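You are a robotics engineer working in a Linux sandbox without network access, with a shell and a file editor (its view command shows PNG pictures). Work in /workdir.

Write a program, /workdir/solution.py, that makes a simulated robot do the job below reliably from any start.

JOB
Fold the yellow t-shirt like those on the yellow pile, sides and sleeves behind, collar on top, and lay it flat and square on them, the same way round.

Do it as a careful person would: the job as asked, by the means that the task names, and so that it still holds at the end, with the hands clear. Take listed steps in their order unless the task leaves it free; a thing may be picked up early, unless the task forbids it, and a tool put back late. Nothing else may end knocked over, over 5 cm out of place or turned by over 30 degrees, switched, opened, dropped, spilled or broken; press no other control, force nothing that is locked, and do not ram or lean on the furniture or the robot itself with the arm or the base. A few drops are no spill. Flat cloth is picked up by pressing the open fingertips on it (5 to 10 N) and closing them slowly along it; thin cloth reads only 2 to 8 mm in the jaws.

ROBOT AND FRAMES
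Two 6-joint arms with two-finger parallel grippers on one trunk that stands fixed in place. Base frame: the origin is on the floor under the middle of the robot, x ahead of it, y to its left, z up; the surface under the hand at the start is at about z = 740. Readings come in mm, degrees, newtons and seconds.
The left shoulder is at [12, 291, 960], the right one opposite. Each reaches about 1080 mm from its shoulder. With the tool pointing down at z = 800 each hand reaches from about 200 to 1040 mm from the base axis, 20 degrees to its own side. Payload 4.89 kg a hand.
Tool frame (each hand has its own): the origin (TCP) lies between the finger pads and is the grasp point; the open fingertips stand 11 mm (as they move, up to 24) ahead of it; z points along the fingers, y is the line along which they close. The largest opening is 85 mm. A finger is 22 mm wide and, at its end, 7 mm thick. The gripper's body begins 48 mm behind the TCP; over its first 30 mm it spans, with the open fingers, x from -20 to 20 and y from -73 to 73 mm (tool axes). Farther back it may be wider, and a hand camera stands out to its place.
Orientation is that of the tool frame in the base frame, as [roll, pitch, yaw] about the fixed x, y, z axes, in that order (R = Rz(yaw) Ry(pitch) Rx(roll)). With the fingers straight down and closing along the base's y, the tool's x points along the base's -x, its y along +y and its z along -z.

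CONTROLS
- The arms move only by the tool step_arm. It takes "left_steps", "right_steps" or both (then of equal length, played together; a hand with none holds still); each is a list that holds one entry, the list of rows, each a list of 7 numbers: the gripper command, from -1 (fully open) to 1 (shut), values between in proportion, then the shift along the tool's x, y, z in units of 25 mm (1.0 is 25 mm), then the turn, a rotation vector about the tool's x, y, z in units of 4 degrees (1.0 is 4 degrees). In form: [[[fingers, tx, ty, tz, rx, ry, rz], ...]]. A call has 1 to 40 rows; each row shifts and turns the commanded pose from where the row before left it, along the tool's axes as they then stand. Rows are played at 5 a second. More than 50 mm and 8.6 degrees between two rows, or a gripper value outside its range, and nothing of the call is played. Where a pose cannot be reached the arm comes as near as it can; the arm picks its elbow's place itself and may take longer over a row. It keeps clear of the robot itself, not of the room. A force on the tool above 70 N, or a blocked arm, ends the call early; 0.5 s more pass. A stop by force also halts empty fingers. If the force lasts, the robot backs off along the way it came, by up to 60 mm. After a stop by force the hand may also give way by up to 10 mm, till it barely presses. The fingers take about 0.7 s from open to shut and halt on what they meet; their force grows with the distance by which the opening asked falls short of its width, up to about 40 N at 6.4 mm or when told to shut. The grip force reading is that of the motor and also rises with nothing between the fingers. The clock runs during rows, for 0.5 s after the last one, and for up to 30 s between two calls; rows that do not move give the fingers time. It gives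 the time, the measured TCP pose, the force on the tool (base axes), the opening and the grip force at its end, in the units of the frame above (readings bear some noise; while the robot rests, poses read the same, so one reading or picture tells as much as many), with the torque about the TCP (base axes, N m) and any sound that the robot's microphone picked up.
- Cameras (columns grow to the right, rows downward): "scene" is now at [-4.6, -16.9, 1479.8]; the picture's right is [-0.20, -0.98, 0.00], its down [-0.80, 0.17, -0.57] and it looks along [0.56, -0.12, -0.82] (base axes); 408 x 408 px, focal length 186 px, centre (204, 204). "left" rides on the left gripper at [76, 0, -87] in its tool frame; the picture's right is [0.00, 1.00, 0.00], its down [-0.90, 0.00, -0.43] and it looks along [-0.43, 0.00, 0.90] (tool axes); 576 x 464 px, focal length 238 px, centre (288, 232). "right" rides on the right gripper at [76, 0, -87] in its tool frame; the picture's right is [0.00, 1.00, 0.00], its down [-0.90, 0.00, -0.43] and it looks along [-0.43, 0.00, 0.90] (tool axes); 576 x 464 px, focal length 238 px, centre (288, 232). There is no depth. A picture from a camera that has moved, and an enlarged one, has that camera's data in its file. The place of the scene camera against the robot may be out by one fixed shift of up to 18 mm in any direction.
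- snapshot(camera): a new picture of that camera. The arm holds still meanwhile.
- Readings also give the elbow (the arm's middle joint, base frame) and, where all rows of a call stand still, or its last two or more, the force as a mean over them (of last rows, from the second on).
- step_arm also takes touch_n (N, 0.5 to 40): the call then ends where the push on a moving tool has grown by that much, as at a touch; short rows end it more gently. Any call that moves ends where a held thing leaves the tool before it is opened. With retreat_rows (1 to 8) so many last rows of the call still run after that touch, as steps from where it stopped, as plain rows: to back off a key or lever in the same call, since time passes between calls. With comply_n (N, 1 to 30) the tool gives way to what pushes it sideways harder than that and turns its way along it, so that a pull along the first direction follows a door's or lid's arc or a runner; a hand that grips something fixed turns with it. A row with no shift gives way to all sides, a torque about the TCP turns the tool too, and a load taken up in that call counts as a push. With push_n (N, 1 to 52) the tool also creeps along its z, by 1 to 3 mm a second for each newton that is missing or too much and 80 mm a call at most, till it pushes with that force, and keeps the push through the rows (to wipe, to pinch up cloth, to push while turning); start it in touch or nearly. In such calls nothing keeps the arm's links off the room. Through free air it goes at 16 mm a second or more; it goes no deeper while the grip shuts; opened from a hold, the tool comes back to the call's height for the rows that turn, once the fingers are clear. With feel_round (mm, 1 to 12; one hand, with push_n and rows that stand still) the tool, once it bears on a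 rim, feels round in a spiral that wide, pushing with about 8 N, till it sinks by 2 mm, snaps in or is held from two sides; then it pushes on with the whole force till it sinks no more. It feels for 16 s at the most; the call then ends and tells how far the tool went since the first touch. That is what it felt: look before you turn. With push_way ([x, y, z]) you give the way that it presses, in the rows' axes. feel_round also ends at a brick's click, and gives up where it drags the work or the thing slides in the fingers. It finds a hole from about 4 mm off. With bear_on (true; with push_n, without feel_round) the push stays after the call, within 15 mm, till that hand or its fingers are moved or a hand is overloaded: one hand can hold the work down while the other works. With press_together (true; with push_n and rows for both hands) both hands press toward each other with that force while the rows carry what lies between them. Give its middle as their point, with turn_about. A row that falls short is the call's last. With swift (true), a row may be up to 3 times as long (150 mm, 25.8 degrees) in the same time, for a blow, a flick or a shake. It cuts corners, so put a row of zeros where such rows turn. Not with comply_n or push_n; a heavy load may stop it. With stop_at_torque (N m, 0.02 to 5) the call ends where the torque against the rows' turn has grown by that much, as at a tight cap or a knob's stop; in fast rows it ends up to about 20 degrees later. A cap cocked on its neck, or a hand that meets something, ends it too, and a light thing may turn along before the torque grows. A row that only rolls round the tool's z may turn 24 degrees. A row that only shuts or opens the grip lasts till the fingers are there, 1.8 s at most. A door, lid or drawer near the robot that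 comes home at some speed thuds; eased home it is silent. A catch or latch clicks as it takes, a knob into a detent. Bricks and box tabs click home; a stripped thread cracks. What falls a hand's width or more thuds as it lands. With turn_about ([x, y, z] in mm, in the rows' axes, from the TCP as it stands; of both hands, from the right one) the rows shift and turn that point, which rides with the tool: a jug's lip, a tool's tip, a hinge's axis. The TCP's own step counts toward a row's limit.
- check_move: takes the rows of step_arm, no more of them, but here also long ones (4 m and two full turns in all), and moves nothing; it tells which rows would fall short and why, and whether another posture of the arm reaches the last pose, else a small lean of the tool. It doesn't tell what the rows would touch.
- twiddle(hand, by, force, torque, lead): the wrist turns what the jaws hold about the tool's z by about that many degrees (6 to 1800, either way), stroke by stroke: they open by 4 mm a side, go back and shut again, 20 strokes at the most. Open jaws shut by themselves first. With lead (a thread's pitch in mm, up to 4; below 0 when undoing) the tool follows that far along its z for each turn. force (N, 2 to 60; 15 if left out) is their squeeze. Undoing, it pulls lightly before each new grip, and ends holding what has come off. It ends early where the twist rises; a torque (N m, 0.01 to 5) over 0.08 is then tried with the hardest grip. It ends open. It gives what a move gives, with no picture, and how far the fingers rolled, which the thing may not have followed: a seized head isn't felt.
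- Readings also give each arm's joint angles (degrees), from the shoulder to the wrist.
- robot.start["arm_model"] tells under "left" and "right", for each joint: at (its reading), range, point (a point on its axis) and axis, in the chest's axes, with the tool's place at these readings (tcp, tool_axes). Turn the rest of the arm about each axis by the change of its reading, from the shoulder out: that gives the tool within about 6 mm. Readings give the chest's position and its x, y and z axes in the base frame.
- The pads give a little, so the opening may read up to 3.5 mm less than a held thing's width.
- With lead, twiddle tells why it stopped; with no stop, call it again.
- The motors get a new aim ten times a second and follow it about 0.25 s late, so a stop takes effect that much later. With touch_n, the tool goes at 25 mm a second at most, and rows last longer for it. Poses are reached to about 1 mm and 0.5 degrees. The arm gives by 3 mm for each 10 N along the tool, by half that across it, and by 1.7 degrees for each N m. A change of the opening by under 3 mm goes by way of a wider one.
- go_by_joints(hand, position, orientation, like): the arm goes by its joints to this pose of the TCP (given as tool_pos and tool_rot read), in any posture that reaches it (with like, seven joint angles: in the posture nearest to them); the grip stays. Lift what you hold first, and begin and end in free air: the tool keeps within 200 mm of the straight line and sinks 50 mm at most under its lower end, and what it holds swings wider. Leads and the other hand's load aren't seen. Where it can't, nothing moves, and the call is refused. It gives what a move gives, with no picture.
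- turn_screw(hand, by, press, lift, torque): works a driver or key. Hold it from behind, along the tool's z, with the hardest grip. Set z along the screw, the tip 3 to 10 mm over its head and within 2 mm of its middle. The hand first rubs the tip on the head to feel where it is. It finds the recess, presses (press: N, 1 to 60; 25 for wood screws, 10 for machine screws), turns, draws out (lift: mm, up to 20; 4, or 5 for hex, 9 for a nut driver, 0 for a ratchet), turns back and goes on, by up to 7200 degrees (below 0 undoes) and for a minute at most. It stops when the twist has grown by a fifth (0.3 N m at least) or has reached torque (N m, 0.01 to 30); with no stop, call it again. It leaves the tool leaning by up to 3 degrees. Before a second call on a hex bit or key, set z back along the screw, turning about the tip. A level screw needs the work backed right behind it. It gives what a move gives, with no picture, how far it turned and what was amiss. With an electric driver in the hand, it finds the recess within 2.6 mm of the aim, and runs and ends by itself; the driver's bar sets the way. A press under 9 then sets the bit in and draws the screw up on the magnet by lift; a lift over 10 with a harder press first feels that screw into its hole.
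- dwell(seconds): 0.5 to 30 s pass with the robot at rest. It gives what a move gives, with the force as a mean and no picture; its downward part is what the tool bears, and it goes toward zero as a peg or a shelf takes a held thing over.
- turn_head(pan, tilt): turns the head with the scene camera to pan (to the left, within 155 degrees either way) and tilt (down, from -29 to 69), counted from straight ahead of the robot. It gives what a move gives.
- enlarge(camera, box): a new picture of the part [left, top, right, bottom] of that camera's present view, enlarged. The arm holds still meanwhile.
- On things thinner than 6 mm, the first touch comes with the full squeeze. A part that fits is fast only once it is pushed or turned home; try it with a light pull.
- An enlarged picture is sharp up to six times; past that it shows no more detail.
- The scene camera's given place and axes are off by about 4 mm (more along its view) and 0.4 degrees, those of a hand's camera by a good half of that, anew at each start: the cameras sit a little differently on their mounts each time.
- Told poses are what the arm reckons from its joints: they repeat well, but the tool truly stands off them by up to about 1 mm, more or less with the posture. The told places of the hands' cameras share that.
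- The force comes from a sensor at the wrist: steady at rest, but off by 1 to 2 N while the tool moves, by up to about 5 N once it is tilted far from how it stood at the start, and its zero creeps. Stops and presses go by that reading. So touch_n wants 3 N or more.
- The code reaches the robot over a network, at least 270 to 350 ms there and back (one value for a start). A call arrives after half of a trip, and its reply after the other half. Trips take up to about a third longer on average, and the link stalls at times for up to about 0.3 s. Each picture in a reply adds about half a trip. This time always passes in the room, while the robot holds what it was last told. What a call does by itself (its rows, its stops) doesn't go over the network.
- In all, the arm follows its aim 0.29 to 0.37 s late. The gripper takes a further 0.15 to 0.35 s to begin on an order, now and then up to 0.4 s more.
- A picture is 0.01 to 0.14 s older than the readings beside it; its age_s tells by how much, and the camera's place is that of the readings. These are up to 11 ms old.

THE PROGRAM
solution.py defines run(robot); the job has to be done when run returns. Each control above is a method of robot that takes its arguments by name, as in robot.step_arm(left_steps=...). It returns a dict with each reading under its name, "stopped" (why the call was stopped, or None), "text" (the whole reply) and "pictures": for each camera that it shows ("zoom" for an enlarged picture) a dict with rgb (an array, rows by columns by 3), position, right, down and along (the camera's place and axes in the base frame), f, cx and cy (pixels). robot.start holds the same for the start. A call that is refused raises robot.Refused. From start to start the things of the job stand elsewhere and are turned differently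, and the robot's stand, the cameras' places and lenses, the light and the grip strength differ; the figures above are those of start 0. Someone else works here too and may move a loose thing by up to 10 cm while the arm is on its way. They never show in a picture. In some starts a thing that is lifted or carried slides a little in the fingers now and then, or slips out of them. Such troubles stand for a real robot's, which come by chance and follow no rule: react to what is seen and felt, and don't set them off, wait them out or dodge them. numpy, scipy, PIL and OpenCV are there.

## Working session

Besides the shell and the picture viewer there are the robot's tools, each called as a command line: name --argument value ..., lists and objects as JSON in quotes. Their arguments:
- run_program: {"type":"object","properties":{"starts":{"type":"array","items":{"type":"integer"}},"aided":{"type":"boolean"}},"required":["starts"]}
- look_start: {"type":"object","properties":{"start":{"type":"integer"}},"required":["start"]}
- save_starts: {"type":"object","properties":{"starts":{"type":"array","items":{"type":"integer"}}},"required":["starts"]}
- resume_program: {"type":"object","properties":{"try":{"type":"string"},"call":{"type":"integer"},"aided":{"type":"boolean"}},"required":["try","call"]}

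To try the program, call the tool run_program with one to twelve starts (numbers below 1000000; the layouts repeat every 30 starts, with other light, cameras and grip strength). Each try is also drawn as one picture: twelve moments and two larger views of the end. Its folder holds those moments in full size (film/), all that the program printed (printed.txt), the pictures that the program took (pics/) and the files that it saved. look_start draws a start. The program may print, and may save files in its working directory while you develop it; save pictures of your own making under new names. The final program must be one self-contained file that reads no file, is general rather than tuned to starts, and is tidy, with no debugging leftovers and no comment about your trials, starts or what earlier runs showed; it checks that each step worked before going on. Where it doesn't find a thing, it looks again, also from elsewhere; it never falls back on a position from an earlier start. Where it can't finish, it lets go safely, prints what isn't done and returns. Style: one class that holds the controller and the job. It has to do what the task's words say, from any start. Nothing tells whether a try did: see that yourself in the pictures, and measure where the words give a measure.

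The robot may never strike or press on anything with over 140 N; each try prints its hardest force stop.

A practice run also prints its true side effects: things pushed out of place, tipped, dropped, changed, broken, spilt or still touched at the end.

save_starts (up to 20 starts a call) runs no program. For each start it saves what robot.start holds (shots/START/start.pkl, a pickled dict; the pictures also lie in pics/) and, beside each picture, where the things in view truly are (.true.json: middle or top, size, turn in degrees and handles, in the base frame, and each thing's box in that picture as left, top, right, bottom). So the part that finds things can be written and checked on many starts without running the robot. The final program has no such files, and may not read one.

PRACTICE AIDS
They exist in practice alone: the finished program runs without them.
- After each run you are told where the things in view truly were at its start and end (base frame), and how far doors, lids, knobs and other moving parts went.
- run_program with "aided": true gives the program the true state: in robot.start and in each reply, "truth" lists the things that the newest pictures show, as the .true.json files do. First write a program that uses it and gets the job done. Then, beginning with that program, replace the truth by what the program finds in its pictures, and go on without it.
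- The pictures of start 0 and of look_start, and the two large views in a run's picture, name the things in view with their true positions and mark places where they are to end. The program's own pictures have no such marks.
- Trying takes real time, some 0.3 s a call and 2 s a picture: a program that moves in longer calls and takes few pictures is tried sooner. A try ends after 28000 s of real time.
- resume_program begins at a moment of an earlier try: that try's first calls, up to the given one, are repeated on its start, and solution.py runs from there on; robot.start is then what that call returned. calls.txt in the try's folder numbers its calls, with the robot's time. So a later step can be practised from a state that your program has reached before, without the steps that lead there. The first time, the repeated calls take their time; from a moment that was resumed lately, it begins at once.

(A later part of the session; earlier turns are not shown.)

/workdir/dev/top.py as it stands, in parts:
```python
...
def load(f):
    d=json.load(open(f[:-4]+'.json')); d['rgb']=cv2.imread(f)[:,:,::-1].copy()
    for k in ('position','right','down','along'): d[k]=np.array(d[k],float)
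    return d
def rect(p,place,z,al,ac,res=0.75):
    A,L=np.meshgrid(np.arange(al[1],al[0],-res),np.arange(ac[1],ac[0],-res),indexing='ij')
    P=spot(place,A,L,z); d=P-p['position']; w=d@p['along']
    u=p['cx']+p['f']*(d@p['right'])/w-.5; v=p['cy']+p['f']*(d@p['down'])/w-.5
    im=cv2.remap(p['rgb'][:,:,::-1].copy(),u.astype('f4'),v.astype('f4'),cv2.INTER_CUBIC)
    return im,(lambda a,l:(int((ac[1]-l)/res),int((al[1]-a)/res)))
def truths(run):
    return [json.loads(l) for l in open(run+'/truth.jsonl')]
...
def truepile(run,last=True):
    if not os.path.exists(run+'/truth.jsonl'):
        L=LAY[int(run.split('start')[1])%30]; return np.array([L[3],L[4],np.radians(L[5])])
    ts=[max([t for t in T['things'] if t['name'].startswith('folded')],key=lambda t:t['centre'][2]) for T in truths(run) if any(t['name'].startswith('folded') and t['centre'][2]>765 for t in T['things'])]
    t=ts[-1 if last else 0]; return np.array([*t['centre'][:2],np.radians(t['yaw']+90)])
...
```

View /workdir/dev/m1.png

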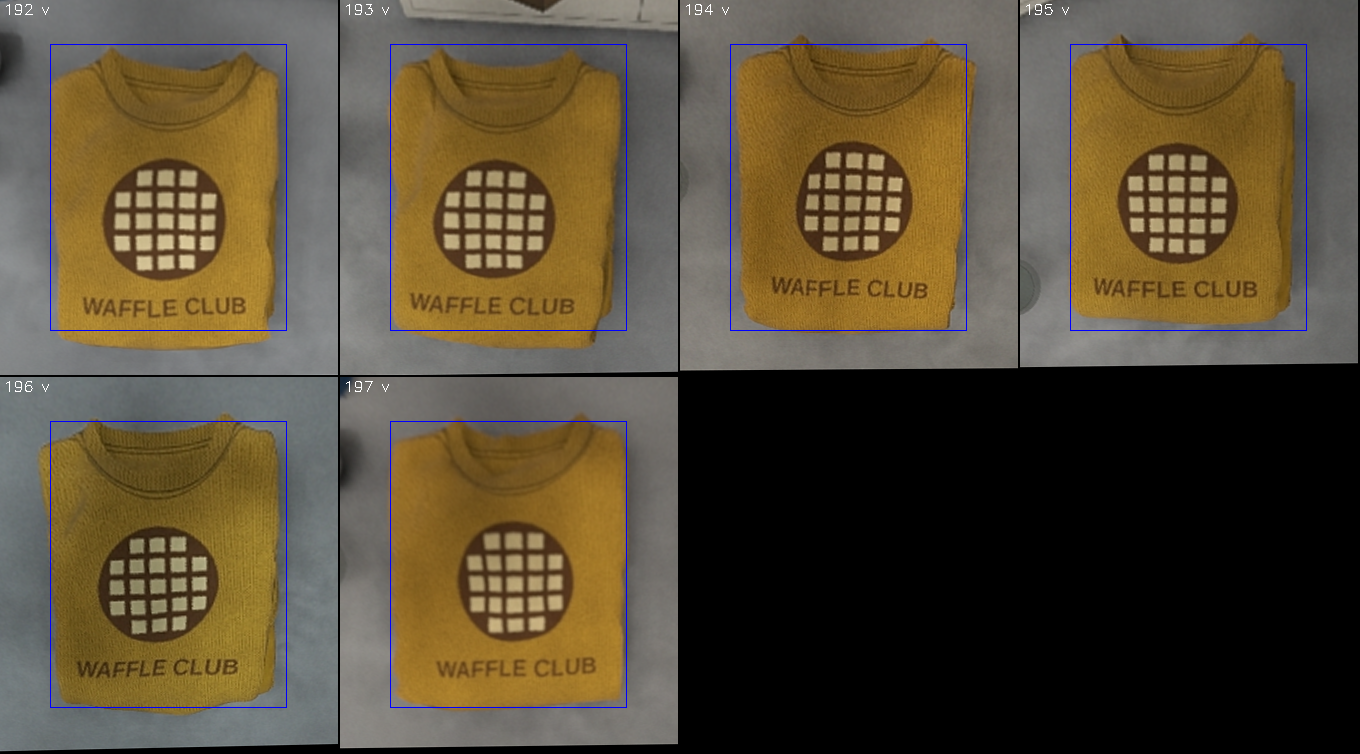

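View /workdir/dev/m2.png

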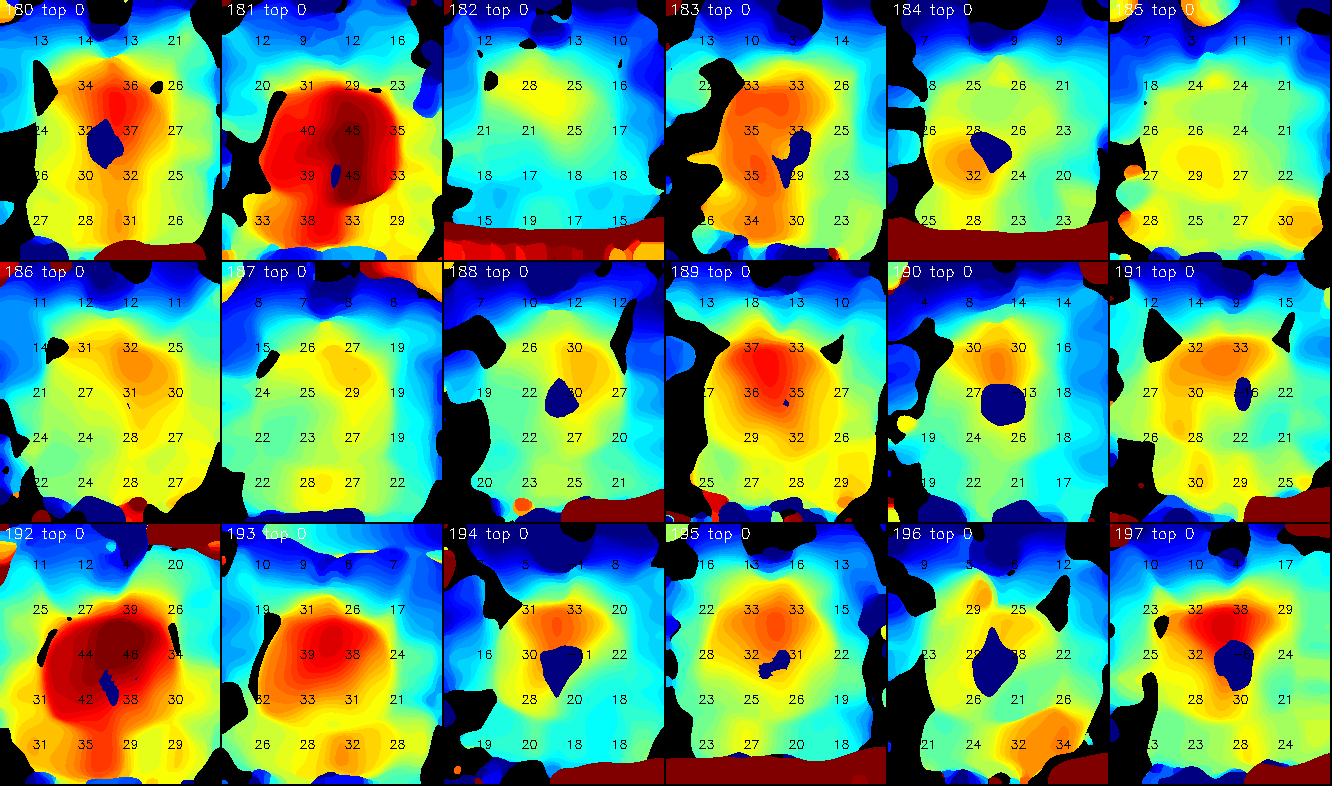

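```bash
cd /workdir/dev; cat > thick.py <<'E'
from top import *
from scipy.ndimage import median_filter
def hm(fs,pl,zs):
    ps=[load(f) for f in fs]; C=[]
    for z in zs:
        g=[cv2.cvtColor(rect(p,pl,z,(-100,100),(-80,80),1.0)[0],cv2.COLOR_BGR2GRAY).astype('f4') for p in ps]
        g=[cv2.GaussianBlur(x,(0,0),1.0)-cv2.GaussianBlur(x,(0,0),6) for x in g]; B=lambda x:cv2.GaussianBlur(x,(0,0),9)
        C.append(B(g[0]*g[1])/np.sqrt(B(g[0]**2)*B(g[1]**2)+1e-4))
    C=np.array(C); h=zs[C.argmax(0)]-782; h[C.max(0)<0.5]=np.nan; return h
for run in [r for p in sys.argv[1:] for r in sorted(glob.glob(f'/workdir/runs/{p}*'))]:
    fs=sorted(glob.glob(run+'/pics/*_left.png')); pl=truepile(run)
    h0=hm(fs[1:3],pl,np.arange(755,800,1.)); h1=hm(fs[-2:],pl,np.arange(790,840,1.))
    b=np.nanmedian(h0[85:165,45:115]); t=np.nanpercentile(h1[20:170,20:140],97)
    T=[t_ for T in truths(run) for t_ in T['things'] if t_['name']=='yellow t-shirt'][-1]['top_z']-782 if os.path.exists(run+'/truth.jsonl') else None
    print(run.split('/')[-1],'pile print',b,'top',t,'diff',t-b,'true',T)
E
python thick.py 025 024_start84 024_start87 024_start90 026 027 028
```

```text
025_start156 pile print -10.0 top 36.0 diff 46.0 true 36.0
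025_start157 pile print -9.0 top 37.0 diff 46.0 true 39.0
025_start158 pile print -6.0 top 44.0 diff 50.0 true 41.0
025_start159 pile print -3.0 top 48.0 diff 51.0 true 41.0
025_start160 pile print -4.0 top 44.0 diff 48.0 true 38.0
025_start161 pile print -2.0 top 43.0 diff 45.0 true 37.0
025_start162 pile print -12.0 top 33.0 diff 45.0 true 37.0
025_start163 pile print -5.0 top 43.0 diff 48.0 true 39.0
025_start164 pile print -12.0 top 33.0 diff 45.0 true 37.0
025_start165 pile print -7.0 top 35.0 diff 42.0 true 34.0
025_start166 pile print -12.0 top 30.0 diff 42.0 true 36.0
025_start167 pile print -7.0 top 38.0 diff 45.0 true 38.0
024_start84 pile print -7.0 top 37.0 diff 44.0 true 37.0
024_start87 pile print -7.0 top 40.0 diff 47.0 true 39.0
024_start90 pile print -8.0 top 41.0 diff 49.0 true 40.0
026_start198 pile print -6.0 top 39.0 diff 45.0 true None
026_start199 pile print -11.0 top 34.0 diff 45.0 true None
026_start200 pile print -5.0 top 38.0 diff 43.0 true None
026_start201 pile print -9.0 top 37.0 diff 46.0 true None
026_start202 pile print -10.0 top 32.0 diff 42.0 true None
026_start203 pile print -4.0 top 41.0 diff 45.0 true None
026_start204 pile print -4.0 top 37.0 diff 41.0 true None
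026_start205 pile print -9.0 top 36.0 diff 45.0 true None
026_start206 pile print -8.0 top 40.0 diff 48.0 true None
026_start207 pile print -11.0 top 30.0 diff 41.0 true None
026_start208 pile print -8.0 top 41.0 diff 49.0 true None
026_start209 pile print -7.0 top 41.0 diff 48.0 true None
027_start180 pile print -7.0 top 38.0 diff 45.0 true None
027_start181 pile print -2.0 top 45.0 diff 47.0 true None
027_start182 pile print -13.0 top 28.0 diff 41.0 true None
027_start183 pile print -6.0 top 36.0 diff 42.0 true None
027_start184 pile print -10.0 top 33.0 diff 43.0 true None
027_start185 pile print -8.0 top 29.0 diff 37.0 true None
027_start186 pile print -7.0 top 33.0 diff 40.0 true None
027_start187 pile print -10.0 top 30.0 diff 40.0 true None
027_start188 pile print -12.0 top 31.0 diff 43.0 true None
027_start189 pile print -6.0 top 39.0 diff 45.0 true None
027_start190 pile print -11.0 top 33.0 diff 44.0 true None
027_start191 pile print -8.0 top 34.0 diff 42.0 true None
028_start192 pile print -1.0 top 46.0 diff 47.0 true None
028_start193 pile print -8.0 top 41.0 diff 49.0 true None
028_start194 pile print -11.0 top 35.0 diff 46.0 true None
028_start195 pile print -10.0 top 35.0 diff 45.0 true None
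028_start196 pile print -10.0 top 32.0 diff 42.0 true None
028_start197 pile print -6.0 top 41.0 diff 47.0 true None
```

```bash
cd /workdir; for r in runs/026_start198 runs/027_start183 runs/028_start197; do cmp solution.py $r/solution.py && echo same; done; python -m pyflakes solution.py 2>&1 | head; grep -nE "open\(|truth|pickle|imwrite|np\.(save|load)|sleep|TODO|start [0-9]" solution.py; grep -n "print(" solution.py | grep -v find_print; sed -n 296,338p solution.py; cat runs/02[678]_*/printed.txt | sort | uniq -c
```

```text
same
same
same
python3.13: No module named pyflakes
601:                print(f"Not done: {', '.join(name for name, _ in steps[number:])}. Reason: {trouble}.")
605:                    print(f"The hands could not be lifted clear: {refusal}.")
607:        print("Done: the folded shirt lies flat and square on the pile.")
    def refine(self, views, outline, place, z, stretch=False, within=22):
        """Fits an outline to the cloth's edges; returns its place and its scales along and across."""
        scale = np.ones(2)
        for reach in (within, 14, 14):
            points, normals = probes(outline * scale)
            offsets = self.edge_offsets(views, place, points, normals, z, reach)
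            seen = np.nonzero(np.isfinite(offsets))
            points, normals, misfit = points[seen[1]], normals[seen[1]], offsets[seen]
            lever = points[:, 0] * normals[:, 1] - points[:, 1] * normals[:, 0]
            terms = np.column_stack([normals, lever / 200, points * normals / 100 * stretch])
            weight = np.ones(len(misfit))
            for _ in range(6):
                change = np.linalg.solve(terms.T @ (terms * weight[:, None]) + 0.05 * np.eye(5),
                                         terms.T @ (weight * misfit))
                weight = 1 / (1 + ((misfit - terms @ change) / 3.0) ** 2)
            place = shifted(place, change[0], change[1], change[2] / 200)
            scale *= 1 + change[3:] / 100
        return place, scale

    def faults(self, views, outline, place, z, slack):
        """At which probes of an outline cloth sticks out, and at which it falls short, by more than `slack`."""
        points, normals = probes(outline)
        lines = points + np.array([slack, -slack])[:, None, None] * normals
        outside, inside = self.evidence(views, spot(place, lines[..., 0], lines[..., 1], z))
        return np.array([outside > 0.5, inside < -0.5])

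    def survey(self, views=None):
        """Finds shirt and pile roughly, if need be with the arms out of the way and the head turned."""
        tool = pointing_down(np.array([-1.0, 0.0, 0.0]))
        for pan, x in ((0, 400), (-20, 550), (20, 300), (None, None)):
            if views:
                shirt, shirt_score = self.search(views, self.outline(self.folded), TABLE + 3)
                pile, pile_score = self.search(views, box_outline(self.pile_size), self.pile_top - 15)
                if min(shirt_score, pile_score) > 0.5:
                    self.shirt, self.pile = shirt, pile
                    return
            if pan is not None:
                self.move({hand: (np.array([x, 380.0 * side, TABLE + 290]), tool, FULL_OPENING)
                           for hand, side in HANDS.items()}, hold=1)
                self.call("turn_head", pan=pan, tilt=55)
                views = self.look("scene", *HANDS)
        raise RuntimeError("the pile was not found" if shirt_score > 0.5 else "the shirt was not found lying smooth")

     30 Done: the folded shirt lies flat and square on the pile.
```

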